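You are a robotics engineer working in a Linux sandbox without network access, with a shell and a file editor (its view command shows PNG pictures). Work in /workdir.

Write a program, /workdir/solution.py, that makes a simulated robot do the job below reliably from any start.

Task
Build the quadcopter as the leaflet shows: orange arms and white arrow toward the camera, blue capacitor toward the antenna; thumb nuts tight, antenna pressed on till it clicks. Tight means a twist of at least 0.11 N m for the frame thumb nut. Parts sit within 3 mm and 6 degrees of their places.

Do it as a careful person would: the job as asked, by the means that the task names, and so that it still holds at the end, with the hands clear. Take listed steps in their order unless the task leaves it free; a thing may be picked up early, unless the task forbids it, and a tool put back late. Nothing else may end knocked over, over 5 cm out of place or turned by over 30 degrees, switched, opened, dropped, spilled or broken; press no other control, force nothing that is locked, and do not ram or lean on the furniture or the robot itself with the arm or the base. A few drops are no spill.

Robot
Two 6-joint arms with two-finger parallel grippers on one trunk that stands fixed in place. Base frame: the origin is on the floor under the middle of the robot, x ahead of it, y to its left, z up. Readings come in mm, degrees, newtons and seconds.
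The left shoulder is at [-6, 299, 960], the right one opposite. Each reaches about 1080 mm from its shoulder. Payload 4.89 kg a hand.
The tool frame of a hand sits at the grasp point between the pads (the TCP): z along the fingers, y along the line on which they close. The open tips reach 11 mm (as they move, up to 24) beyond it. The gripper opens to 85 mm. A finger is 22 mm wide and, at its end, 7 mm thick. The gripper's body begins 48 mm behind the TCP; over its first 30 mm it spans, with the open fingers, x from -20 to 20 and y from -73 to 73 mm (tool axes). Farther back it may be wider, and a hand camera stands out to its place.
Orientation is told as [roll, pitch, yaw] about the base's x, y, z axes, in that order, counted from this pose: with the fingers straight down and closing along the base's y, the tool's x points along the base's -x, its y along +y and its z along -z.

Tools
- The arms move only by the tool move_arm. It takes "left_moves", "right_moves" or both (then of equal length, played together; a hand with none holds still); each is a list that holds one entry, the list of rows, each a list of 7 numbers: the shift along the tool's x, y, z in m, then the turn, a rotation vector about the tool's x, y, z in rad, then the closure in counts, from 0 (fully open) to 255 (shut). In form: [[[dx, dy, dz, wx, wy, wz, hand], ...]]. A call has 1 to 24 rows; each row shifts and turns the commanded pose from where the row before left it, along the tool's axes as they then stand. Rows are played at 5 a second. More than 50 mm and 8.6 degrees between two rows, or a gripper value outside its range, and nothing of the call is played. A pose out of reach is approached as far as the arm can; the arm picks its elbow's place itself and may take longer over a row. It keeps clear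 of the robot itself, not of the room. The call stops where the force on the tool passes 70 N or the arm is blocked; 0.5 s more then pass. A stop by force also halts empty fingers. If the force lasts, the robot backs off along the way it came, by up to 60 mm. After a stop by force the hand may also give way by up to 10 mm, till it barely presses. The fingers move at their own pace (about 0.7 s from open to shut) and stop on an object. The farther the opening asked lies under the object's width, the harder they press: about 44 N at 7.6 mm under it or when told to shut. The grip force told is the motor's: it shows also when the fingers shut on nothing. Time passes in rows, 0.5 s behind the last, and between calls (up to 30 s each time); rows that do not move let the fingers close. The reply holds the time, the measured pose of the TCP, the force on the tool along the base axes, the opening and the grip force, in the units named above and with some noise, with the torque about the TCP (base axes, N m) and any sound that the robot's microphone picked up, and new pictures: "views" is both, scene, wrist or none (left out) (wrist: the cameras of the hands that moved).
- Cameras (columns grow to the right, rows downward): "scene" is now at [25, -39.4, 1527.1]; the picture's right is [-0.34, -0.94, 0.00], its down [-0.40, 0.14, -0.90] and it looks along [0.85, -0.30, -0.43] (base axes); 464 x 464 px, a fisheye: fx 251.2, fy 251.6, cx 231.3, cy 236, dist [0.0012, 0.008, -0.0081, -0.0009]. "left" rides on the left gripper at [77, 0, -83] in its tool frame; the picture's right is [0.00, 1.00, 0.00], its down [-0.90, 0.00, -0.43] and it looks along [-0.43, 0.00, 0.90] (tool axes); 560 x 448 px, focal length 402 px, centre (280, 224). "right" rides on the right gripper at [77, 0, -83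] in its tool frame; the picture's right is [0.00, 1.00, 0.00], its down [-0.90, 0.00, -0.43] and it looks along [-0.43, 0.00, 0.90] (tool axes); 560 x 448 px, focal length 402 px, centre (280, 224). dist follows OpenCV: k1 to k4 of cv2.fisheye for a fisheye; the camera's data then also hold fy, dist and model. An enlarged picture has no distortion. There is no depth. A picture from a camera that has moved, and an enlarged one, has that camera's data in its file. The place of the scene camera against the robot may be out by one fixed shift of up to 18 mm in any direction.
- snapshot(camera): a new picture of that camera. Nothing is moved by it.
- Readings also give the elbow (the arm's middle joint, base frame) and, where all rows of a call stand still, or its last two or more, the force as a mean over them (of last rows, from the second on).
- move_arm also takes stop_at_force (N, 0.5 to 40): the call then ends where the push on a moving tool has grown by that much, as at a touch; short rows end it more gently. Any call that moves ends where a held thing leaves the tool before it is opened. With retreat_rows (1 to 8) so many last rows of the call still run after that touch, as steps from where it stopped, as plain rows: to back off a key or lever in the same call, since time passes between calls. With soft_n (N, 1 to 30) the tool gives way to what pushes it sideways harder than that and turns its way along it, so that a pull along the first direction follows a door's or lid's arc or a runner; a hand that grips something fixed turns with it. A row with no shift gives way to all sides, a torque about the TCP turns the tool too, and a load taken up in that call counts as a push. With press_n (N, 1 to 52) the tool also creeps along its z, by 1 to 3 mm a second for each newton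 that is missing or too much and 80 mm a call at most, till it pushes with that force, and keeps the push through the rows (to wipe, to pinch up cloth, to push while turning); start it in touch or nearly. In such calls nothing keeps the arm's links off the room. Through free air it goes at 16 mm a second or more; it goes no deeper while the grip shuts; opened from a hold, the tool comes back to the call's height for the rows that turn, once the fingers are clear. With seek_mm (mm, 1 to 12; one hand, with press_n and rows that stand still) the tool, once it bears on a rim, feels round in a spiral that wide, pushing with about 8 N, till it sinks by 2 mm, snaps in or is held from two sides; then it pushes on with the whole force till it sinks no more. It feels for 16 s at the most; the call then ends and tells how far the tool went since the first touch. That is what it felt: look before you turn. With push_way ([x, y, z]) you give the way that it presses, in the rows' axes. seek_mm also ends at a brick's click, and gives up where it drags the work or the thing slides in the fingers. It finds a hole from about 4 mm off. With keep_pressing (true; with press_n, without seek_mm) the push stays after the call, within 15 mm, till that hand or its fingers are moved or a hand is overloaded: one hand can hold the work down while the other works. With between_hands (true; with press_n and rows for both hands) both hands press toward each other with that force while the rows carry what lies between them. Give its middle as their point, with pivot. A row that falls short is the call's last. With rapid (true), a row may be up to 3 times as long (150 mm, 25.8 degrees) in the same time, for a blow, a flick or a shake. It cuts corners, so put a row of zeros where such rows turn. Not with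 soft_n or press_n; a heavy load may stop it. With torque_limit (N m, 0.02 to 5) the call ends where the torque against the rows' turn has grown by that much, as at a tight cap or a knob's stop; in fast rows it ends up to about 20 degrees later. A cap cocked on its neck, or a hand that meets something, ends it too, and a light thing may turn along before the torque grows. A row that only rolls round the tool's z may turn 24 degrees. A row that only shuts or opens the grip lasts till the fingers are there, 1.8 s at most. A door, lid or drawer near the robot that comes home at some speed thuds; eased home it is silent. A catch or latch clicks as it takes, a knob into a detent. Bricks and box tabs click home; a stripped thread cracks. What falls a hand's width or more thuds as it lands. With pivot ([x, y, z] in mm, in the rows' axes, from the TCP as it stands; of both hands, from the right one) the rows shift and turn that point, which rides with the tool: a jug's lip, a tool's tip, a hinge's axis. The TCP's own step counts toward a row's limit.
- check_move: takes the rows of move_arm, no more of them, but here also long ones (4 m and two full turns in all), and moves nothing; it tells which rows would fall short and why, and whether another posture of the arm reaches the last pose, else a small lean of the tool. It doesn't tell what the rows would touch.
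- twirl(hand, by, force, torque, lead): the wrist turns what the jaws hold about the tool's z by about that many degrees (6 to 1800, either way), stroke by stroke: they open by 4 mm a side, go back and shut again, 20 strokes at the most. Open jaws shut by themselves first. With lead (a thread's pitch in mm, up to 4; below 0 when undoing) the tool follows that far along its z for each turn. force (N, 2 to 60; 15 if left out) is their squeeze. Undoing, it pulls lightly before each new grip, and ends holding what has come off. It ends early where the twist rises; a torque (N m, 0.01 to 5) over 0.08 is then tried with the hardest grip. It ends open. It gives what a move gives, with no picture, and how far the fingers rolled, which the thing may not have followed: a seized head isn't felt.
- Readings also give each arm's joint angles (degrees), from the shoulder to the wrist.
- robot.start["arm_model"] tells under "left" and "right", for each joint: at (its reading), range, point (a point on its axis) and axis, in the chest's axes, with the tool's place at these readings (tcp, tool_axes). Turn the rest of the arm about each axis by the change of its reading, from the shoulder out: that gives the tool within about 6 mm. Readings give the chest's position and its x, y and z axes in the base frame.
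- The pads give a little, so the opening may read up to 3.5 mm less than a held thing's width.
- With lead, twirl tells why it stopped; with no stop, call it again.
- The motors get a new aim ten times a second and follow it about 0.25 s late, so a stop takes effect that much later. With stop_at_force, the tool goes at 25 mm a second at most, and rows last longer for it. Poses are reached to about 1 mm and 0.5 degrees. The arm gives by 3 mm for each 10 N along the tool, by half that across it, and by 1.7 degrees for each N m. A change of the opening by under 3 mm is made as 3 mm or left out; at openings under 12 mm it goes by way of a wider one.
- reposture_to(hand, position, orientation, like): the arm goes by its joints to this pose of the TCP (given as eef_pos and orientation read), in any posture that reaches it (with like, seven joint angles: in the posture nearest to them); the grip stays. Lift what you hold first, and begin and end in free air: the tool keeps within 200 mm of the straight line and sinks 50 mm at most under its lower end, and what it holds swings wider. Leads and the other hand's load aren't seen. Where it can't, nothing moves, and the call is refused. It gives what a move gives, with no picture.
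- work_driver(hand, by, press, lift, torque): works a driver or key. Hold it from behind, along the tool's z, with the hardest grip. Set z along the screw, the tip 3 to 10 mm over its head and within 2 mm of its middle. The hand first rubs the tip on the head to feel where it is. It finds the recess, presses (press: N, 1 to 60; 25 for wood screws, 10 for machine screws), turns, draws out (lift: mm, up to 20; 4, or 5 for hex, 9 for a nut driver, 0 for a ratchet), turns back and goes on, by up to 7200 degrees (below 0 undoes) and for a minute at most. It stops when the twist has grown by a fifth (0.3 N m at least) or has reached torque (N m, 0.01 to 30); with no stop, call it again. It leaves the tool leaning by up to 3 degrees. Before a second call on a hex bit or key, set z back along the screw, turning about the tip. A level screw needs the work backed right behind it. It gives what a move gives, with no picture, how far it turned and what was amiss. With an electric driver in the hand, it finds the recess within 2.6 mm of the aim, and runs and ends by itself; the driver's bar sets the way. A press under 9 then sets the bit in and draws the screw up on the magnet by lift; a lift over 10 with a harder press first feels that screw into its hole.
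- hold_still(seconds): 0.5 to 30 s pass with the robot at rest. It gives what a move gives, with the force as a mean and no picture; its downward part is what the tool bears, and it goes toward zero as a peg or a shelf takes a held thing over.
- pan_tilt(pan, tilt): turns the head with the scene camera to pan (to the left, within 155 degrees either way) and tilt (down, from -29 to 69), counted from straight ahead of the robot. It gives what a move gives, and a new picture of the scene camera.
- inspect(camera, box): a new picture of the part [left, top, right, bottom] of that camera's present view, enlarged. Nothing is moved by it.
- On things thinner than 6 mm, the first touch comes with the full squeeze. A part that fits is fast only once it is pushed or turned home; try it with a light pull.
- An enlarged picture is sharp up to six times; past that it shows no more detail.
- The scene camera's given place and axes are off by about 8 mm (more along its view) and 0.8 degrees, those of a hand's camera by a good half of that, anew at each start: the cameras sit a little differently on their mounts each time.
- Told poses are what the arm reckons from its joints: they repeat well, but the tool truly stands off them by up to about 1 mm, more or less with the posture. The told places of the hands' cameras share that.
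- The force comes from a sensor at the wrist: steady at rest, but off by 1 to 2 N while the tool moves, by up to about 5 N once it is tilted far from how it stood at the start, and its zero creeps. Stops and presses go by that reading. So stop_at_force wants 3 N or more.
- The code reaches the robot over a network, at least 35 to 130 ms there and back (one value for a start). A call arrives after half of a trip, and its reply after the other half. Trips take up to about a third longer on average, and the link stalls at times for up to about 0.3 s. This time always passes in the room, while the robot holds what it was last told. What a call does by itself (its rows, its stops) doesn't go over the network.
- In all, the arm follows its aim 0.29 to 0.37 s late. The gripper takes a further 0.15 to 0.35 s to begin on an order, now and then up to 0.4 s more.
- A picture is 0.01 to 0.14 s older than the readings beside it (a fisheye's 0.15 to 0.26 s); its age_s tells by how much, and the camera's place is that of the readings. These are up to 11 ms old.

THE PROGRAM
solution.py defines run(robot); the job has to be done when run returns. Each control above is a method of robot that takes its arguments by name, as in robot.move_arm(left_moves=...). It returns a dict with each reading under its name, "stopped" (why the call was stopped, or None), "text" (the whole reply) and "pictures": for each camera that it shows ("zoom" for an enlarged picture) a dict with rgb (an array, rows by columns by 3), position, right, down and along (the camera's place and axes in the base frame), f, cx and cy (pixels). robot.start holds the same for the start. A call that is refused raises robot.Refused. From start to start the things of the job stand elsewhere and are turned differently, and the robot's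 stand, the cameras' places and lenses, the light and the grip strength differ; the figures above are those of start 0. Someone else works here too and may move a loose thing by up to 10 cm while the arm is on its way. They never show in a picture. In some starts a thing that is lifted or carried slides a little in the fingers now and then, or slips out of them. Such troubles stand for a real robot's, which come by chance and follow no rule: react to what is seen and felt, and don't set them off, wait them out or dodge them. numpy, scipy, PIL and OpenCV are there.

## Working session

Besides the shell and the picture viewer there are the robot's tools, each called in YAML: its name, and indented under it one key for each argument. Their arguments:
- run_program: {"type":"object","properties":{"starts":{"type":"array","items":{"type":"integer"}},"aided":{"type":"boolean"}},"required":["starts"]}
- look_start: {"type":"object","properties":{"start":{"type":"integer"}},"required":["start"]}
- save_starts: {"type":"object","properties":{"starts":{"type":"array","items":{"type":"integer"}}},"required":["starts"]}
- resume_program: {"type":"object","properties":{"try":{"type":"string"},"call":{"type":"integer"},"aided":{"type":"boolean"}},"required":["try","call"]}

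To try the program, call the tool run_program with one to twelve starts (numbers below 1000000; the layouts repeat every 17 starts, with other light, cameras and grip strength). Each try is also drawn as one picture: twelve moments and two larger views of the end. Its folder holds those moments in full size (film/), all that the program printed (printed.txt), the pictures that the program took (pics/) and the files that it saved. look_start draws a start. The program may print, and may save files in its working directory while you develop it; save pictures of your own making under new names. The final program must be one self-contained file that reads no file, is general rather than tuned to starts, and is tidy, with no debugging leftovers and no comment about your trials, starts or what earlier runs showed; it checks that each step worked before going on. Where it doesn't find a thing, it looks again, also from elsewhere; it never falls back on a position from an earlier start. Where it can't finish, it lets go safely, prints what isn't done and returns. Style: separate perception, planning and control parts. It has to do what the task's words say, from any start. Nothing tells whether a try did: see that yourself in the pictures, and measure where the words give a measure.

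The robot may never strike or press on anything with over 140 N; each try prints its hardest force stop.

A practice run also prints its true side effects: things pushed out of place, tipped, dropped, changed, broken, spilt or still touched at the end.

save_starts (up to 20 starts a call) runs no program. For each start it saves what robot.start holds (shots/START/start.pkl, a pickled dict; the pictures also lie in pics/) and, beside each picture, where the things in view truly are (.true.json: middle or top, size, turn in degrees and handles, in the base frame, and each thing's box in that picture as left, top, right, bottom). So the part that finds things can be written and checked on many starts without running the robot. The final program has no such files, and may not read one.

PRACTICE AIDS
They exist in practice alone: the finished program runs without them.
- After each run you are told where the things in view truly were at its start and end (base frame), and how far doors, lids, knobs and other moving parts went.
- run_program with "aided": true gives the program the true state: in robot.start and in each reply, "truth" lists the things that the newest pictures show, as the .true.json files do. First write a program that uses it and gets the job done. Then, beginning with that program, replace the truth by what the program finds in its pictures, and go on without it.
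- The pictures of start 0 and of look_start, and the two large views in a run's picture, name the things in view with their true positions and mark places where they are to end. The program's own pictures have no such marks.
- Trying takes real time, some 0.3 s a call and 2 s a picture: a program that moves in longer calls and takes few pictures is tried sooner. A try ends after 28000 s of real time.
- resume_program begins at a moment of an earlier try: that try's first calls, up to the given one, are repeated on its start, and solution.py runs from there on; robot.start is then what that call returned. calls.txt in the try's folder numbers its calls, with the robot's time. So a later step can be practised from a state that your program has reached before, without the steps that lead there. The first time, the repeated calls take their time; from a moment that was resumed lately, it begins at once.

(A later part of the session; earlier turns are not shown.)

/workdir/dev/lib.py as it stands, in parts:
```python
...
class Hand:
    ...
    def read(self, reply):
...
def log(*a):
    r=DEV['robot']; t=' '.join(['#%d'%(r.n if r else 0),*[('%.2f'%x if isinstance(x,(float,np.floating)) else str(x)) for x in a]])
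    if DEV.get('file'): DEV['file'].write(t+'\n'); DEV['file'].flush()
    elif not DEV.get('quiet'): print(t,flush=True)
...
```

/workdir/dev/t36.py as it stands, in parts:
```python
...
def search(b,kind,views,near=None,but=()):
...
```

```bash
cd /workdir && python3 - <<'E'
import glob,re,numpy as np
L=[]
for f in sorted(glob.glob('runs/0[234]*/log.txt')):
    lines=open(f).read().splitlines(); cur=[]; h=None
    for l in lines:
        m=re.search(r'insert thumb nut \d+ (\w+) at (\S+)',l)
        if m: h=float(m[2]); cur=[]
        m=re.search(r'stroke (\d+) (.*)',l)
        if m: cur.append((int(m[1]),'torque' in m[2] or 'twist' in m[2] or not m[2].startswith(' '),m[2]))
        if 'tighten' in l and cur:
            L.append((f[5:17],h,cur[-1][0],[c[0] for c in cur if c[1]])); cur=[]
print(len(L))
t=np.array([x[2] for x in L]); print(np.percentile(t,[0,2,5,25,50,75,95,100]))
for x in L:
    if x[2]<2050 or len(x[3])>1 or x[2]>2500: print(x)
E
grep -E "stroke|tighten|insert" runs/041_start310/log.txt | cut -c1-200; grep -E "skew|straighten" runs/03[5-9]_start310/log.txt | cut -c1-220
```

```text
102
[2136.   2142.08 2152.05 2167.   2175.   2184.75 2202.75 2253.  ]
#33  insert thumb nut 0 True at 3.58 [-0.41 0.29 3.57 | -0.23 -0.04 0.04] [-0.2 -0.6  1.9]
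#39   stroke 330  2.83 [-0.1  3.2  3.4] 0.02 17.20
#45   stroke 660  2.13 [1.3 2.2 3.2] 0.02 18.50
#51   stroke 990  1.43 [1.6 2.5 3. ] 0.03 18.10
#57   stroke 1319  1.23 [-0.2  1.6  4.8] 0.02 17.20
#63   stroke 1649  0.63 [0.1 1.8 5. ] -0.01 18.10
#69   stroke 1979  -0.87 [1.8 1.4 2.8] 0.01 18.50
#75   stroke 2167 stopped in row 11 (right hand): the torque grew by the amount asked; t -0.07 [-0.3  0.3  1.5] -0.05 16.80
#105   tighten [ 0.    0.11  0.11  0.11  0.12  0.15  0.1   0.04 -0.06  0.18  0.17  0.19
runs/035_start310/log.txt:#6 skew orange motor arm [0.40 0.62 0.10 | 0.01 0.10 1.11] 0.83 0.69 (791.23 -302.72 740.20 y87.90 l0.08)
runs/035_start310/log.txt:#6 skew orange motor arm [0.34 0.31 0.16 | 0.03 -0.24 2.96] 0.82 0.74 (791.24 -302.72 740.20 y87.90 l0.08)
runs/035_start310/log.txt:#6 skew teal motor arm [-0.34 -0.73 0.01 | -0.01 -0.38 1.41] 0.83 0.78 (791.23 -302.72 740.19 y87.90 l0.08)
runs/035_start310/log.txt:#6 skew teal motor arm [0.42 -0.51 0.37 | -0.04 -0.66 0.73] 0.83 0.66 (791.23 -302.72 740.19 y87.90 l0.08)
runs/035_start310/log.txt:#10 straighten orange motor arm (890.11 -200.31 786.27 y-136.90 l179.72) 27.30 [0.3 1.  2. ] -0.01
runs/035_start310/log.txt:#16 straighten teal motor arm (882.41 -413.11 785.47 y132.80 l179.90) 27.30 [ 0.  -0.4  1.4] 0.00
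runs/035_start310/log.txt:#23 skew orange motor arm [0.48 0.82 -0.04 | 0.02 0.04 0.88] 0.83 0.73 (793.37 -304.67 740.29 y86.82 l0.06)
runs/035_start310/log.txt:#23 skew orange motor arm [0.12 0.23 -0.05 | -0.01 -0.24 2.94] 0.83 0.78 (793.37 -304.67 740.29 y86.82 l0.06)
runs/035_start310/log.txt:#23 skew teal motor arm [-0.26 -0.71 -0.10 | -0.03 -0.89 1.28] 0.82 0.80 (793.37 -304.67 740.29 y86.82 l0.06)
runs/035_start310/log.txt:#23 skew teal motor arm [0.41 -0.31 0.11 | -0.03 -0.79 0.42] 0.82 0.69 (793.37 -304.67 740.29 y86.82 l0.06)
runs/035_start310/log.txt:#27 straighten orange motor arm (894.08 -203.76 786.47 y-138.10 l179.80) 27.30 [0.  0.5 2. ] -0.12
runs/036_start310/log.txt:#415 skew orange motor arm [0.11 0.02 0.07 | 0.03 0.03 0.67] 0.84 0.73 (791.00 -302.28 740.13 y88.39 l0.07)
runs/036_start310/log.txt:#415 skew orange motor arm [0.01 0.55 0.11 | 0.02 0.14 2.05] 0.84 0.75 (791.00 -302.28 740.13 y88.38 l0.07)
runs/036_start310/log.txt:#415 skew teal motor arm [-0.18 -0.22 -0.09 | -0.02 -0.32 1.79] 0.85 0.78 (791.00 -302.28 740.13 y88.38 l0.07)
runs/036_start310/log.txt:#415 skew teal motor arm [-0.29 -0.59 0.18 | -0.07 -0.43 0.43] 0.84 0.70 (791.00 -302.28 740.13 y88.39 l0.07)
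runs/038_start310/log.txt:#66 skew orange motor arm [0.26 0.44 -0.09 | 0.04 0.07 0.31] 0.88 0.73 (789.76 -302.07 740.19 y89.51 l0.14)
runs/038_start310/log.txt:#66 skew orange motor arm [0.13 0.37 0.11 | 0.08 -0.26 1.61] 0.88 0.76 (789.76 -302.07 740.20 y89.51 l0.14)
runs/038_start310/log.txt:#66 skew teal motor arm [-0.49 -0.18 -0.21 | -0.05 -0.37 1.04] 0.87 0.67 (789.76 -302.07 740.19 y89.51 l0.14)
runs/038_start310/log.txt:#66 skew teal motor arm [-0.44 -0.21 0.12 | -0.06 -0.57 0.13] 0.87 0.65 (789.76 -302.07 740.19 y89.51 l0.14)
runs/038_start310/log.txt:#72 straighten orange motor arm (886.08 -196.74 786.64 y-135.40 l179.90) 27.30 [0.2 0.6 1.6] 0.01
runs/038_start310/log.txt:#83 skew orange motor arm [0.37 0.47 -0.08 | 0.03 0.08 0.43] 0.80 0.70 (790.65 -302.37 740.16 y88.36 l0.11)
runs/038_start310/log.txt:#83 skew orange motor arm [0.01 0.37 0.13 | 0.05 -0.21 1.60] 0.81 0.71 (790.64 -302.37 740.16 y88.36 l0.11)
runs/038_start310/log.txt:#83 skew teal motor arm [-0.31 -0.48 -0.11 | -0.02 -0.51 1.71] 0.81 0.83 (790.64 -302.37 740.16 y88.36 l0.11)
runs/038_start310/log.txt:#83 skew teal motor arm [-0.39 -0.25 0.16 | -0.05 -0.57 0.25] 0.81 0.66 (790.64 -302.37 740.16 y88.36 l0.11)
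runs/038_start310/log.txt:#143 skew orange motor arm [0.26 0.31 0.04 | 0.01 0.54 0.46] 0.83 0.65 (791.41 -303.30 739.98 y88.12 l0.09)
runs/038_start310/log.txt:#143 skew orange motor arm [-0.64 0.55 0.26 | 0.02 -0.15 1.60] 0.83 0.65 (791.41 -303.30 739.98 y88.12 l0.09)
runs/038_start310/log.txt:#143 skew teal motor arm [-0.17 -0.84 0.04 | -0.02 0.11 2.06] 0.83 0.82 (791.41 -303.30 739.98 y88.12 l0.09)
runs/038_start310/log.txt:#143 skew teal motor arm [-0.67 -0.53 0.40 | -0.03 -0.48 0.45] 0.83 0.65 (791.41 -303.30 739.98 y88.12 l0.09)
runs/038_start310/log.txt:#149 straighten teal motor arm (883.53 -412.44 785.53 y132.90 l179.80) 27.30 [0.1 0.3 1.5] 0.02
runs/038_start310/log.txt:#160 skew orange motor arm [0.32 0.71 -0.27 | 0.04 0.31 0.16] 0.75 0.78 (790.13 -304.20 740.36 y87.51 l0.08)
runs/038_start310/log.txt:#160 skew orange motor arm [0.08 0.25 -0.03 | -0.01 -0.56 1.98] 0.75 0.70 (790.12 -304.20 740.36 y87.51 l0.07)
runs/038_start310/log.txt:#160 skew teal motor arm [-0.58 -0.39 -0.31 | -0.02 -0.17 1.67] 0.75 0.73 (790.12 -304.20 740.36 y87.51 l0.07)
runs/038_start310/log.txt:#160 skew teal motor arm [-0.65 -0.28 0.16 | -0.04 -0.97 0.22] 0.75 0.62 (790.12 -304.20 740.36 y87.51 l0.07)
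runs/038_start310/log.txt:#222 skew orange motor arm [0.29 0.59 0.00 | 0.05 0.28 0.21] 0.84 0.71 (790.82 -304.02 740.10 y87.10 l0.10)
runs/038_start310/log.txt:#222 skew orange motor arm [-0.17 0.48 0.07 | 0.03 0.12 1.59] 0.84 0.72 (790.82 -304.02 740.09 y87.10 l0.10)
runs/038_start310/log.txt:#222 skew teal motor arm [-0.35 -0.29 -0.13 | -0.03 -0.26 1.31] 0.84 0.68 (790.82 -304.02 740.10 y87.10 l0.10)
runs/038_start310/log.txt:#222 skew teal motor arm [-0.36 -0.21 0.10 | -0.05 -0.40 0.24] 0.84 0.63 (790.82 -304.02 740.10 y87.10 l0.10)
runs/038_start310/log.txt:#228 straighten orange motor arm (890.68 -202.22 786.37 y-138.10 l179.86) 27.30 [-0.2  0.9  1.8] -0.02
runs/038_start310/log.txt:#239 skew orange motor arm [0.28 0.42 0.07 | -0.01 -0.00 0.29] 0.84 0.71 (792.06 -305.84 740.17 y86.57 l0.11)
runs/038_start310/log.txt:#239 skew orange motor arm [0.08 0.41 0.17 | 0.04 -0.02 1.71] 0.84 0.71 (792.06 -305.84 740.17 y86.57 l0.11)
runs/038_start310/log.txt:#239 skew teal motor arm [-0.36 -0.36 -0.03 | -0.04 -0.53 1.38] 0.84 0.78 (792.06 -305.84 740.17 y86.57 l0.11)
runs/038_start310/log.txt:#239 skew teal motor arm [-0.41 -0.45 0.21 | -0.05 -0.56 0.35] 0.84 0.67 (792.06 -305.84 740.17 y86.57 l0.11)
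runs/038_start310/log.txt:#316 skew orange motor arm [0.21 0.47 -0.04 | -0.01 0.17 0.32] 0.82 0.71 (792.60 -305.93 740.26 y86.75 l0.08)
runs/038_start310/log.txt:#316 skew orange motor arm [-0.08 0.22 0.04 | 0.02 -0.11 1.79] 0.82 0.73 (792.60 -305.93 740.26 y86.75 l0.08)
runs/038_start310/log.txt:#316 skew teal motor arm [-0.40 -0.38 -0.17 | -0.02 -0.48 1.28] 0.82 0.70 (792.60 -305.92 740.26 y86.75 l0.09)
runs/038_start310/log.txt:#316 skew teal motor arm [-0.31 -0.36 0.16 | -0.05 -0.55 0.30] 0.82 0.66 (792.60 -305.93 740.26 y86.75 l0.08)
runs/039_start310/log.txt:#102 skew orange motor arm [0.30 0.19 -0.25 | 0.04 0.21 0.20] 0.83 0.65 (789.51 -301.54 740.28 y89.73 l0.12)
runs/039_start310/log.txt:#102 skew orange motor arm [0.03 0.23 0.04 | 0.02 -0.24 1.68] 0.83 0.77 (789.51 -301.54 740.29 y89.73 l0.12)
runs/039_start310/log.txt:#102 skew teal motor arm [0.16 -0.68 -0.39 | -0.04 0.18 1.50] 0.82 0.72 (789.51 -301.54 740.29 y89.72 l0.12)
runs/039_start310/log.txt:#102 skew teal motor arm [-0.30 -0.45 0.33 | -0.05 -0.72 -0.33] 0.82 0.65 (789.51 -301.54 740.29 y89.72 l0.12)
```

```bash
cd /workdir && sed -n 40,404p src/f_planning.py
```

```text
def is_buried(bench, part, ignoring=()):
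    """Whether something broader than a pin lies over the part."""
    own, cover = (Relief(bodies).widened_by(1) for bodies in ([part], bench.bodies([part, *ignoring, *bench.fixtures])))
    return cv2.erode(np.uint8((own > TABLE_Z) & (cover > own + 1)), np.ones((8, 8), np.uint8)).any()


@lru_cache(maxsize=None)
def hand_skin(width, play):
    """Points on the pads as they close on this width from play mm a side, and on the rest of the hand."""
    pieces = hand_pieces(min(width + 2 * play, FULLY_OPEN), width)
    return (thinned(np.vstack([piece.surface(3.0) for piece in pieces[:2]]), 2.5),
            thinned(np.vstack([piece.surface(12.0) for piece in pieces[2:]]), 12.0))


def swept_hand():
    """Points on the hand with its fingers at any opening."""
    return np.vstack(hand_skin(0, FULLY_OPEN))


GRIP_PLAYS = {5.0: 0.0, 2.5: 1.0}     # how far the pads stand off a part before they close, and the cost of each
RELEASE_PLAY = 2.5
LIFT = 70.0
WRIST_RADIUS = 55
TAKING_SLANT, LEAVING_SLANT = 62, 77
SETTLING = 3.0                        # how far a part that is being righted may sink once it is let go
RELAY_COST = 2.0
MOST_MISSES = 5                       # after so many failed grips a part is dragged to another place first


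def slants(tools):
    """How far the hand leans from straight down."""
    return np.degrees(np.arccos(np.clip(-tools[:, 2, 2], -1, 1)))


def tool_costs(kinematics, relief, tools, width, play, steepest=TAKING_SLANT):
    """What it costs for the hand to come down to each of these poses; infinite where it cannot."""
    pads, rest = hand_skin(width, play)
    costs = np.full(len(tools), np.inf)
    uneven = np.abs(tools[:, 2, 1])     # one pad higher than the other
    free = np.flatnonzero((slants(tools) < steepest) & (uneven < 0.6) & kinematics.may_reach(tools))
    free = free[relief.gap(tools[free], pads[::12], 2) > 0.5]
    gaps = relief.gap(tools[free], pads, 2)
    free, gaps = free[gaps > 0.5], gaps[gaps > 0.5]
    if len(free):
        angles, reached = kinematics.solve(tools[free])
        reached &= kinematics.reaches(shift(z=LIFT) @ tools[free]) & (relief.gap(tools[free], rest, 9) > 2)
        wrist = kinematics.chain(angles)[1][:, 3:5]
        reached &= (wrist[..., 2] - relief.height(wrist, WRIST_RADIUS) > WRIST_RADIUS).all(1)
        strain = (angles[:, 5] / 170) ** 2 * 0.6 + np.maximum(40 - angles[:, kinematics.ELBOW], 0) / 25
        squeeze = np.maximum(1.5 - gaps, 0) + 1.2 * (relief.gap(tools[free], pads, 4) < 0.5)
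        costs[free] = np.where(reached, strain + squeeze + slants(tools[free]) / 24 + 4 * uneven[free], np.inf)
    return costs


def wariness(mishaps, tools):
    """An extra cost for tool poses like those at which things have gone wrong; infinite after several mishaps."""
    scale = np.array([0.63, 0.63, 0.63, 15.0])
    costs = sum(5 * np.exp(-(((tools - mishap)[:, :3] / scale) ** 2).sum((1, 2))) for mishap in mishaps)
    return np.where(costs > 11, np.inf, costs)


@lru_cache(maxsize=None)
def grips_at(kind, number, leaving):
    """The grips with which a part can be taken from, or left on, a bare floor in the rest with this number."""
    usable, poses = set(), kind.rests[number] @ kind.turns
    for grip in kind.all_grips:
        tools = poses @ grip.tool
        tools = tools[(slants(tools) < (LEAVING_SLANT if leaving else TAKING_SLANT)) & (np.abs(tools[:, 2, 1]) < 0.1)]
        points = np.vstack(hand_skin(grip.width, RELEASE_PLAY)) if len(tools) else UP[None]
        if ((tools[:, 2, :3] @ points.T).min(1) + tools[:, 2, 3] + leaving * SETTLING > 0.5).any():
            usable.add(grip)
    return usable


class Stances:
    """For each of some poses of a part and each of some grips: the cheapest way for a hand to stand there,
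    with the part's pose turned so that the grip applies, and the play of the pads."""

    def __init__(self, hand, relief, kind, poses, grip_list, plays, steepest):
        self.grips = grip_list
        turned_poses = np.reshape(poses, (-1, 1, 4, 4)) @ kind.turns
        costs = np.full((len(turned_poses), len(grip_list), len(kind.turns), len(plays)), np.inf)
        for width, (n, (play, extra)) in itertools.product({g.width for g in grip_list}, enumerate(plays.items())):
            chosen = [k for k, grip in enumerate(grip_list) if grip.width == width]
            tools = turned_poses[:, None] @ np.array([grip_list[k].tool for k in chosen])[:, None]
            flat = tools.reshape(-1, 4, 4)
            flat = tool_costs(hand.kinematics, relief, flat, width, play, steepest) + wariness(hand.mishaps, flat)
            costs[..., n][:, chosen] = flat.reshape(tools.shape[:3]) + extra
        costs = costs.reshape(*costs.shape[:2], len(kind.turns) * len(plays))
        turn_index, play_index = np.divmod(costs.argmin(2), len(plays))
        self.costs = costs.min(2)
        self.poses = turned_poses[np.arange(len(turned_poses))[:, None], turn_index]
        self.plays = np.array(list(plays))[play_index]

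    def ranked_grips(self):
        """The grips that can be used at the first pose, the cheapest first."""
        totals = self.costs[0] + [grip.cost for grip in self.grips]
        return [self.grips[k] for k in np.argsort(totals) if np.isfinite(totals[k])]


@dataclass
class Transfer:
    """One hand brings a part from start to goal without letting go. The grip applies to both poses."""
    cost: float
    hand: object
    part: Part
    grip: Grip
    play: float
    start: np.ndarray
    goal: np.ndarray
    final: bool = False     # whether the goal is the part's seat


@dataclass
class Drag:
    """One hand presses its shut fingertips on a part that it cannot grip, and draws it along the bench."""
    cost: float
    hand: object
    part: Part
    tool: np.ndarray
    way: np.ndarray


class Planner:
    """Plans the moves of one part, among the other things as they now lie. A thorough plan tries all grips."""

    def __init__(self, bench, part, thorough=False, ignoring=()):
        self.bench, self.part, self.kind, self.thorough = bench, part, part.kind, thorough
        part.pose = part.kind.squared(part.pose)
        self.relief, self.own = Relief(bench.bodies(but=[part, *ignoring])), Relief([part])
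        self.stuck = is_buried(bench, part, ignoring) or part.misses >= MOST_MISSES
        self.usable = {}

    def usable_grips(self, hand):
        """The grips with which the hand can take the part as it lies, the cheapest first."""
        if hand not in self.usable:
            grip_list = self.kind.all_grips if self.thorough else self.kind.grips
            self.usable[hand] = self.taking(hand, self.part.pose, grip_list).ranked_grips()
        return self.usable[hand]

    def taking(self, hand, poses, grip_list):
        return Stances(hand, self.relief, self.kind, poses, grip_list, GRIP_PLAYS, TAKING_SLANT)

    def leaving(self, hand, poses, grip_list):
        return Stances(hand, self.relief, self.kind, poses, grip_list, {RELEASE_PLAY: 0.0}, LEAVING_SLANT)

    def transfer(self, hand, taking, leaving, extra=0.0):
        """The cheapest transfer to any of the poses of leaving, each of which may have an extra cost."""
        totals = taking.costs + leaving.costs + [grip.cost for grip in taking.grips] + np.reshape(extra, (-1, 1))
        if self.stuck or not np.isfinite(totals).any():
            return None
        i, k = np.unravel_index(totals.argmin(), totals.shape)
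        return Transfer(totals[i, k], hand, self.part, taking.grips[k], taking.plays[0, k], taking.poses[0, k],
                        leaving.poses[i, k])

    def direct(self, hand, goal, grip_list):
        return self.transfer(hand, self.taking(hand, self.part.pose, grip_list), self.leaving(hand, goal, grip_list))

    def free_spots(self, hands, rest):
        """Places where the part can rest in this way on a flat floor, away from the drone and within easy reach
        of these hands, the best first. Each is a set of poses with different headings, with a cost."""
        others = self.bench.bodies(but=[self.part]) + [Body(FINISHED_DRONE, self.bench.site)]
        relief = Relief(others)
        grid = np.mgrid[500:1100:15, -800:400:15].reshape(2, -1).T.astype(float)
        reach = np.max([np.linalg.norm(grid - hand.kinematics.base[:2], axis=1) for hand in hands], axis=0)
        room = np.minimum(relief.room(grid, TABLE_Z + TRAY_FLOOR + 1), inset(self.bench.outline, grid) - 15)
        costs = (np.maximum(reach - 800, 0) / 60 + np.linalg.norm(grid - self.part.centre[:2], axis=1) / 400
                 + np.maximum(35 - room, 0) / 20 + np.maximum(110 - inset(self.bench.outline, grid), 0) / 50)
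        spins = ROUND if not self.kind.round else ROUND[::2] if 45 < lean(rest) < 135 else ROUND[:1]
        headings = np.array(spins) @ shift(*-place(rest, self.kind.centre)[:2]) @ rest
        for k in (k for k in np.argsort(costs) if room[k] > 10):
            floor = self.bench.floor(grid[k])
            poses = shift(*grid[k], floor) @ headings
            points = place_all(poses, self.kind.rough_skin)
            free = (relief.height(points, 6).max(1) < floor + 1) & (inset(self.bench.outline, points).min(1) > 15)
            if free.any():
                yield poses[free], costs[k]

    def resting_place(self, hand, grip):
        """A free spot for the part, which the hand already holds with this grip."""
        for rest in self.kind.rests:
            for poses, _ in itertools.islice(self.free_spots([hand], rest), 100):
                leaving = self.leaving(hand, raised(poses, SETTLING), [grip])
                if np.isfinite(leaving.costs).any():
                    return leaving.poses[leaving.costs.argmin(), 0]
        return None

    def aside(self, hand, number, helpers=(), onward=lambda poses: 0.0):
        """The cheapest transfer to a free spot, where the part is left in the rest with this number, or as it now
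        lies if the number is None. Onward gives the cost of going on from poses there."""
        rest = self.kind.grounded(self.part.pose) if number is None else self.kind.rests[number]
        grip_list = [] if self.stuck else self.usable_grips(hand)
        if self.thorough and number is not None:
            grip_list = [grip for grip in grip_list if grip in grips_at(self.kind, number, True)]
        if not grip_list:
            return None
        taking, found = self.taking(hand, self.part.pose, grip_list[:10]), []
        for poses, cost in itertools.islice(self.free_spots([hand, *helpers], rest), 60):
            leaving = self.leaving(hand, raised(poses, SETTLING * self.thorough), taking.grips)
            if np.isfinite(leaving.costs).any():
                found.append(self.transfer(hand, taking, leaving, cost + onward(poses)))
            if sum(map(bool, found)) >= (4 if self.thorough else 8):
                break
        return cheapest(found)

    def relay(self, fitter, helper, number, grip_list, extra=0.0):
        """The cheapest transfer to a spot where the fitting hand can take the part with one of these grips."""
        def onward(poses):
            return (self.taking(fitter, poses, grip_list).costs + extra).min(1) + RELAY_COST

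        return cheapest([self.aside(fitter, number, (), onward), self.aside(helper, number, [fitter], onward)])

    def righting(self, fitter, helper):
        """The cheapest transfer that lays a fallen part so that it can be turned toward upright from there."""
        levels = [round(lean(rest) / 90) for rest in self.kind.rests]
        for level in (1, 2):
            nearer = [grips_at(self.kind, n, True) for n in range(len(levels)) if levels[n] == level - 1]
            found = []
            for number in (n for n in range(len(levels)) if levels[n] == level):
                shared = grips_at(self.kind, number, False) & set().union(*nearer)
                shared = sorted((grip for grip in self.kind.all_grips if grip in shared), key=lambda grip: grip.cost)
                found.append(shared and self.relay(fitter, helper, number, shared[:12]))
            if any(found):
                return cheapest(found)
        return None

    def toward(self, fitter, helper, goal):
        """The next transfer on the part's way to its seat: straight there, to a spot where the fitting hand can
        get a better grip on it, or, if it has fallen, to a spot where it can be righted."""
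        fitting = [grip for grip in self.kind.grips if grip.fits]
        direct = self.direct(fitter, goal, fitting)
        seat_grips = self.leaving(fitter, goal, fitting).ranked_grips()[:10]
        if direct:
            direct.final = True
        if not seat_grips or direct and direct.cost < RELAY_COST + 1.5:
            return direct
        seating = self.leaving(fitter, goal, seat_grips).costs + [grip.cost for grip in seat_grips]
        transfer = cheapest([direct, self.relay(fitter, helper, 0, seat_grips, seating)])
        if transfer or not self.thorough or lean(self.kind.turned_like(self.part.pose, np.eye(4))) < 20:
            return transfer
        return self.righting(fitter, helper)

    def pressing(self, hand):
        """Tool poses that set the shut fingertips on top of the part, with their costs, the cheapest first."""
        turns = np.array([spin @ turn("y", tilt) @ FINGERS_DOWN for spin in ROUND[::2] for tilt in (0, 20, -20, 40)])
        spots = thinned(place(self.part.pose, self.kind.rough_skin) * (1, 1, 0), 6.0)
        tools = np.vstack([shift(*spot) @ turns @ shift(z=-fingertip(0)) for spot in spots])
        tools[:, 2, 3] -= self.own.gap(tools, hand_skin(0, 0)[0], 0)
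        tips = place_all(tools, fingertip(0) * UP[None])[:, 0]
        costs = tool_costs(hand.kinematics, self.relief, raised(tools, 1), 0, 0) + wariness(hand.mishaps, tools)
        costs += np.linalg.norm((tips - self.part.centre)[:, :2], axis=1) / 15 + (tips[:, 2] - TABLE_Z) / 10
        costs += np.maximum(tips[:, 2] - self.own.height(tips, 0), 0) / 2
        best = np.argsort(costs)[:30]
        return tools[best], costs[best]

    def drag(self, hand):
        """The cheapest drag that brings the part to a freer place without catching on anything."""
        points, options = place(self.part.pose, thinned(self.kind.skin, 2.0)), []
        tools, costs = self.pressing(hand)
        for way in (length * spin[:3, 0] for spin in ROUND for length in (15, 30, 45)):
            path = points + np.linspace(0, 1, 6)[:, None, None] * way
            caught = (self.relief.height(path, 0) > path[..., 2] + 1.5).mean(1)
            crowded = np.mean([self.relief.height(path[-1], margin) > TABLE_Z + TRAY_FLOOR + 1 for margin in (4, 15)])
            if caught.max() < caught[0] + 0.02 and inset(self.bench.outline, path[-1]).min() > 20:
                passing = [tool_costs(hand.kinematics, self.relief, shift(*way * share + UP) @ tools, 0, 0)
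                           for share in (0.5, 1)]
                totals = costs + np.max(passing, 0) + 20 * (crowded + 3 * caught[-1]) + np.linalg.norm(way) / 60
                options.append(Drag(totals.min(), hand, self.part, tools[totals.argmin()], way))
        return cheapest(option for option in options if np.isfinite(option.cost))


def cheapest(moves):
    return min(filter(None, moves), key=lambda move: move.cost, default=None)


def clearing(bench, hands, parts):
    """The cheapest move that takes one of these parts to a free spot: upright if it can, else in another rest or as
    it lies, else by dragging it."""
    def any_of(planners, numbers):
        return cheapest(planner.aside(hand, number) for planner in planners for hand in hands
                        for number in [*range(len(planner.kind.rests)), None][numbers])

    plain, thorough = ([Planner(bench, part, option) for part in parts] for option in (False, True))
    return (any_of(plain, np.s_[:1]) or any_of(thorough, np.s_[:1]) or any_of(thorough, np.s_[1:-1])
            or any_of(thorough, np.s_[-1:]) or cheapest(planner.drag(hand) for planner in plain for hand in hands))


def on_site(bench):
    """The loose parts that lie where the finished drone needs the room."""
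    relief = Relief([Body(FINISHED_DRONE, bench.site)])
    return [part for part in bench.loose if part.kind is not BOTTOM_PLATE
            and relief.height(place(part.pose, part.kind.rough_skin), 6).max() > TABLE_Z + 1]


def next_move(bench, fitter, helper, kind, seat):
    """The next move on the way to fitting a part of this kind; what is in the way is moved first."""
    goal, strays, hands = bench.site @ seat, on_site(bench), (fitter, helper)
    parts = [part for part in strays if part.kind is kind] or bench.of_kind(kind)
    move = clearing(bench, hands, [part for part in strays if part not in parts])
    for thorough, margin in ((False, 170), (True, 60)):
        move = move or cheapest(Planner(bench, part, thorough).toward(fitter, helper, goal) for part in parts)
        for part, other in itertools.product(parts, bench.loose):
            if not move and other is not part and (part.near(other, margin) or part.at(goal).near(other, margin)):
                if Planner(bench, part, thorough, [other]).toward(fitter, helper, goal):
                    move = clearing(bench, hands, [other])
    return move or clearing(bench, hands, parts)


def building_sites(bench, plate, kinematics):
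    """Poses for the bottom plate at which the whole drone has room and is in easy reach, the best first."""
    outline = thinned(FINISHED_DRONE.rough_skin * (1, 1, 0), 12.0)
    seats = np.array([seat[:3, 3] for _, seat in LEAFLET_STEPS])
    grid = np.mgrid[600:1000:10, -450:0:10].reshape(2, -1).T
    poses = np.array([plate.pose] + [shift(x, y, TABLE_Z) @ spin for x, y in grid for spin in ROUND])
    reach = np.linalg.norm(place_all(poses, seats)[..., :2] - kinematics.base[:2], axis=2).max(1)
    fixed, loose = Relief(bench.fixtures), Relief([part for part in bench.loose if part is not plate])
    room, blocked = np.zeros((2, len(poses)))
    for batch in np.array_split(np.arange(len(poses)), 20):
        points = place_all(poses[batch], outline)
        room[batch] = np.minimum(fixed.room(points, TABLE_Z + 1), inset(bench.outline, points)).min(1)
        blocked[batch] = loose.room(points, TABLE_Z + 1).min(1)
    costs = np.maximum(reach - 740, 0) / 40 + np.maximum(30 - room, 0) / 6 + np.clip(25 - blocked, 0, 20) / 6
    costs += np.abs((heading(poses) - heading(plate.pose) + 180) % 360 - 180) / 180
    costs[0] += -1.0 if lean(plate.pose) < 2.5 else np.inf
    return [poses[k] for k in np.argsort(costs) if room[k] > 6]


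def rises(relief, tools, points, lowest=TABLE_Z):
    """How far each tool pose has to be raised for these points of the tool to be well clear of everything."""
    world = place_all(np.asarray(tools), points)
    return np.maximum((np.maximum(relief.height(world, 20) + 14, lowest) - world[..., 2]).max(1), 0)


def crossing(kinematics, relief, start, goal, points, lowest):
    """Waypoints that take these points of the tool straight up, across and straight down, with a rest at each
    corner so that it is not cut."""
    route, poses = [start, *kinematics.route(start, goal)], [start]
    for a, b in zip(route, route[1:]):
        count = int(max(distance(a, b) / 36, angle_between(a, b) / 7.9)) + 1
        poses += [blend(a, b, (k + 1) / count) for k in range(count)]
    levels = np.array([frame[2, 3] for frame in poses])
    lifts = rises(relief, poses, points, lowest)
    heights = np.maximum(ndimage.maximum_filter1d((levels + lifts) * (lifts > 0), 3), levels)
    heights = np.minimum(np.maximum.accumulate(heights), np.maximum.accumulate(heights[::-1])[::-1])
    poses = [raised(frame, lift) for frame, lift in zip(poses, heights - levels)]
    return poses[:1] * 2 * bool(lifts[:2].any()) + poses[1:] + [poses[-1], goal] * bool(lifts[-2:].any())


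def vantage(kinematics, relief, tool, points, aside=0.0):
    """A clear pose at or over this one; if the arm can, so far to one side that it sees from another angle."""
    options = [tool @ shift(y=y) for y in (aside, -aside, 0)]
    lifts = rises(relief, options, points)
    options = [raised(option, lift) for option, lift in zip(options, lifts)]
    return options[int(np.argmin(lifts + (0, 0, 40) + 1000 * ~kinematics.reaches(options)))]


def viewpoint(kinematics, relief, target, span, yaw, tilt):
    """A tool pose from which the camera looks at the target over this span, tilted from straight down.
    The hand leans toward its shoulder as far as it must to get there; None if it cannot."""
    outward = unit((target - kinematics.base) * (1, 1, 0))
    camera = turn("z", yaw) @ turn("y", CAMERA_TILT - tilt) @ FINGERS_DOWN @ pose(rotation=CAMERA_MOUNT[:3, :3])
    tools = [pose(target, from_vector(np.radians(angle) * np.cross(outward, UP))) @ camera @ shift(z=-span)
             @ inverse(CAMERA_MOUNT) for angle in (0, 8, 16, 24, 32)]
    usable = kinematics.reaches(tools) & (rises(relief, tools, swept_hand()) == 0)
    return tools[int(usable.argmax())] if usable.any() else None
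```

```bash
cd /workdir && sed -n 1,60p src/a_geometry.py; sed -n 1,60p src/b_shapes.py; cat dev/sub.py; grep -n "def fit_bod" -A45 src/c_vision.py
```

```text
"""Builds the quadcopter of the leaflet with a two-armed robot.

The right hand does all the fitting; the left hand passes over the parts that the right cannot reach.
Lengths are in mm, angles in degrees, poses are 4 x 4 matrices in the robot's base frame.

Geometry, shapes, the kit: models of the parts, with their grips and their places in the leaflet's steps.
Perception: finds the parts by their colours and measures them by their edges, in the hand cameras' pictures.
Planning: chooses the next move from how things now lie, and a clear way for the hand.
Control: moves the hands, and picks up, sets down and fits the parts by sight and by feel.
The job: takes the steps in their order, checks each, and looks and tries again where one goes wrong.
"""
import itertools
from collections import Counter
from dataclasses import dataclass, field, replace
from functools import cached_property, lru_cache

import cv2
import numpy as np
from scipy import ndimage
from scipy.linalg import block_diag
from scipy.spatial import ConvexHull
from scipy.spatial.transform import Rotation


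class Trouble(Exception):
    """A step did not go as planned; it may be tried again."""


class Impasse(Exception):
    """The job cannot be taken any further."""


# ======================================================================================================
# Geometry
# ======================================================================================================

UP = np.array([0.0, 0.0, 1.0])
FINGERS_DOWN = np.diag([-1.0, 1.0, -1.0, 1.0])


def pose(position=(0, 0, 0), rotation=None):
    result = np.eye(4)
    result[:3, 3] = position
    if rotation is not None:
        result[:3, :3] = rotation
    return result


def shift(x=0.0, y=0.0, z=0.0):
    return pose((x, y, z))


def raised(frame, height):
    return shift(z=height) @ frame


def turn(axis, degrees):
    """A turn about the axis named 'x', 'y' or 'z'."""
    i, j = {"x": (1, 2), "y": (2, 0), "z": (0, 1)}[axis]
    cos, sin = np.cos(np.radians(degrees)), np.sin(np.radians(degrees))


# ======================================================================================================
# Shapes: every thing is a set of convex, coloured pieces
# ======================================================================================================

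TABLE_Z = 740.0
TRAY_FLOOR = 4.0
CORNERS = [(1, 1), (1, -1), (-1, -1), (-1, 1)]
STUDS = [(32.0 * a, 21.0 * b) for a, b in CORNERS]
STACK_PINS = [(15.25 * a, 15.25 * b) for a, b in CORNERS]
CAMERA_PINS = [(62.0, 11.5), (62.0, -11.5)]
SOCKET = (-82.0, 0.0)
MOTOR = (105.0, 0.0)
STUD_TOP = 55.0
PEG_SPACING = 15.0


class Piece:
    """A convex solid of one colour. Holes are convex outlines that run through it along z."""

    def __init__(self, vertices, colour, holes=(), traced=True):
        self.vertices = np.asarray(vertices, float)
        self.colour = colour
        self.holes = [np.asarray(hole, float) for hole in holes]
        self.traced = traced and colour != "metal"
        hull = ConvexHull(self.vertices)
        self.triangles = self.vertices[hull.simplices]
        self.planes = np.unique(hull.equations.round(5), axis=0)
        self.hole_planes = [ConvexHull(hole).equations for hole in self.holes]
        self.low, self.high = self.vertices.min(0), self.vertices.max(0)
        self.centre = (self.low + self.high) / 2
        self.radius = np.linalg.norm(self.vertices - self.centre, axis=1).max()

    def moved(self, frame, traced=True):
        """The piece at another pose, which has to be upright if the piece has holes."""
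        holes = [place(frame, at_height(hole, 0))[:, :2] for hole in self.holes]
        return Piece(place(frame, self.vertices), self.colour, holes, self.traced and traced)

    def entry(self, origin, rays):
        """How far along each unit ray the piece is met; infinite where it is missed."""
        result = np.full(len(rays), np.inf)
        offset = self.centre - origin
        near = np.flatnonzero((rays @ offset) ** 2 >= offset @ offset - self.radius ** 2)
        if not len(near):
            return result
        rays = rays[near]
        slope = rays @ self.planes[:, :3].T
        slope[np.abs(slope) < 1e-9] = 1e-9
        reach = -(self.planes[:, :3] @ origin + self.planes[:, 3]) / slope
        enters = np.where(slope < 0, reach, -np.inf).max(1)
        hit = (enters < np.where(slope > 0, reach, np.inf).min(1)) & (enters > 0)
        for planes in self.hole_planes:
            through = hit.copy()
            for z in (self.low[2], self.high[2]):
                spot = origin[:2] + rays[:, :2] * ((z - origin[2]) / (rays[:, 2:] + 1e-12))
                through &= (spot @ planes[:, :2].T + planes[:, 2]).max(1) < 0
            hit &= ~through
        result[near[hit]] = enters[hit]
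        return result
def sub(f,a,b):
    s=open('/workdir/src/'+f).read(); assert s.count(a)==1,(f,a,s.count(a)); open('/workdir/src/'+f,'w').write(s.replace(a,b))
def between(f,a,b,new):
    s=open('/workdir/src/'+f).read(); assert s.count(a)==1,(f,a,s.count(a)); i=s.index(a); j=s.index(b,i) if b else len(s); open('/workdir/src/'+f,'w').write(s[:i]+new+s[j:])
248:def fit_bodies(bodies, views, beliefs, reaches, others=(), calibrate=False):
249-    """Moves the bodies till their edges match the views. Blur and bevels make things look a little fatter or
250-    thinner, so each body's swell is fitted as well. With calibrate, so are the errors of the camera's mount and
251-    of the arm in each view."""
252-    guesses, frames, swells = [body.pose for body in bodies], [body.pose for body in bodies], np.zeros(len(bodies))
253-    cameras = [views[0].eye, *views] if calibrate else []
254-    beliefs = [*beliefs, MOUNT_BELIEF, *[POSTURE_BELIEF] * len(views)][:len(bodies) + len(cameras)]
255-    prior = block_diag(*beliefs, np.eye(len(bodies)) / SWELL ** 2)
256-    for reach in reaches:
257-        matches = []
258-        for (v, view), (k, body) in itertools.product(enumerate(views), enumerate(bodies)):
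259-            rest = [other.at(frame) for other, frame in zip(bodies, frames) if other is not body]
260-            contour = expected_contour(view, body.at(frames[k]), [*rest, *others], 5.0 if reach < 1.5 else 8.0)
261-            if len(contour.points):
262-                matches.append((v, k, contour, *find_edges(view, frames[k], contour, reach)))
263-        for narrowing in (0.6, 0.4, 0.3, 0.2, 0.2):
264-            drift = [*map(departure, frames, guesses), *(departure(camera.error, np.eye(4)) for camera in cameras)]
265-            normal, pull = prior.copy(), prior @ np.r_[np.ravel(drift), swells]
266-            agreed, expected = np.zeros(len(bodies)), np.full(len(bodies), 1e-6)
267-            for v, k, contour, targets, found, clarity in matches:
268-                misses, by_body, by_camera, pixel_size = edge_terms(views[v], frames[k], contour, targets)
269-                misses += swells[k] * pixel_size
270-                noise = np.hypot(0.12, 0.4 * pixel_size)
271-                weight = found * clarity * contour.weights / (1 + (misses / np.maximum(narrowing * reach, noise)) ** 2)
272-                by_pose = np.zeros((len(misses), len(beliefs), 6))
273-                by_pose[:, k] = by_body
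274-                if calibrate:
275-                    by_pose[:, len(bodies)] = by_pose[:, len(bodies) + 1 + v] = by_camera
276-                jacobian = np.c_[by_pose.reshape(len(misses), -1), np.outer(pixel_size, np.eye(len(bodies))[k])]
277-                normal += jacobian.T @ (jacobian * (weight / noise ** 2)[:, None])
278-                pull += jacobian.T @ (weight / noise ** 2 * misses)
279-                agreed[k] += contour.weights[found & (np.abs(misses) < 2.5 * noise)].sum()
280-                expected[k] += contour.weights.sum()
281-            step = -np.linalg.solve(normal, pull)
282-            steps, swells = step[:-len(bodies)].reshape(-1, 6), swells + step[-len(bodies):]
283-            frames = [pose(f[:3, 3] + s[:3], from_vector(s[3:]) @ f[:3, :3]) for f, s in zip(frames, steps)]
284-            for camera, s in zip(cameras, steps[len(bodies):]):
285-                camera.error = camera.error @ pose(s[:3], from_vector(s[3:]))
286-    DEV['swell'] = swells  #dev
287-    return [Fit(f, a / e, 3 * a) for f, a, e in zip(frames, agreed, expected)]
288-
289-
290:def fit_body(body, views, firmness, reaches, others=()):
291-    return fit_bodies([body], views, [firmness], reaches, others)[0]
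```

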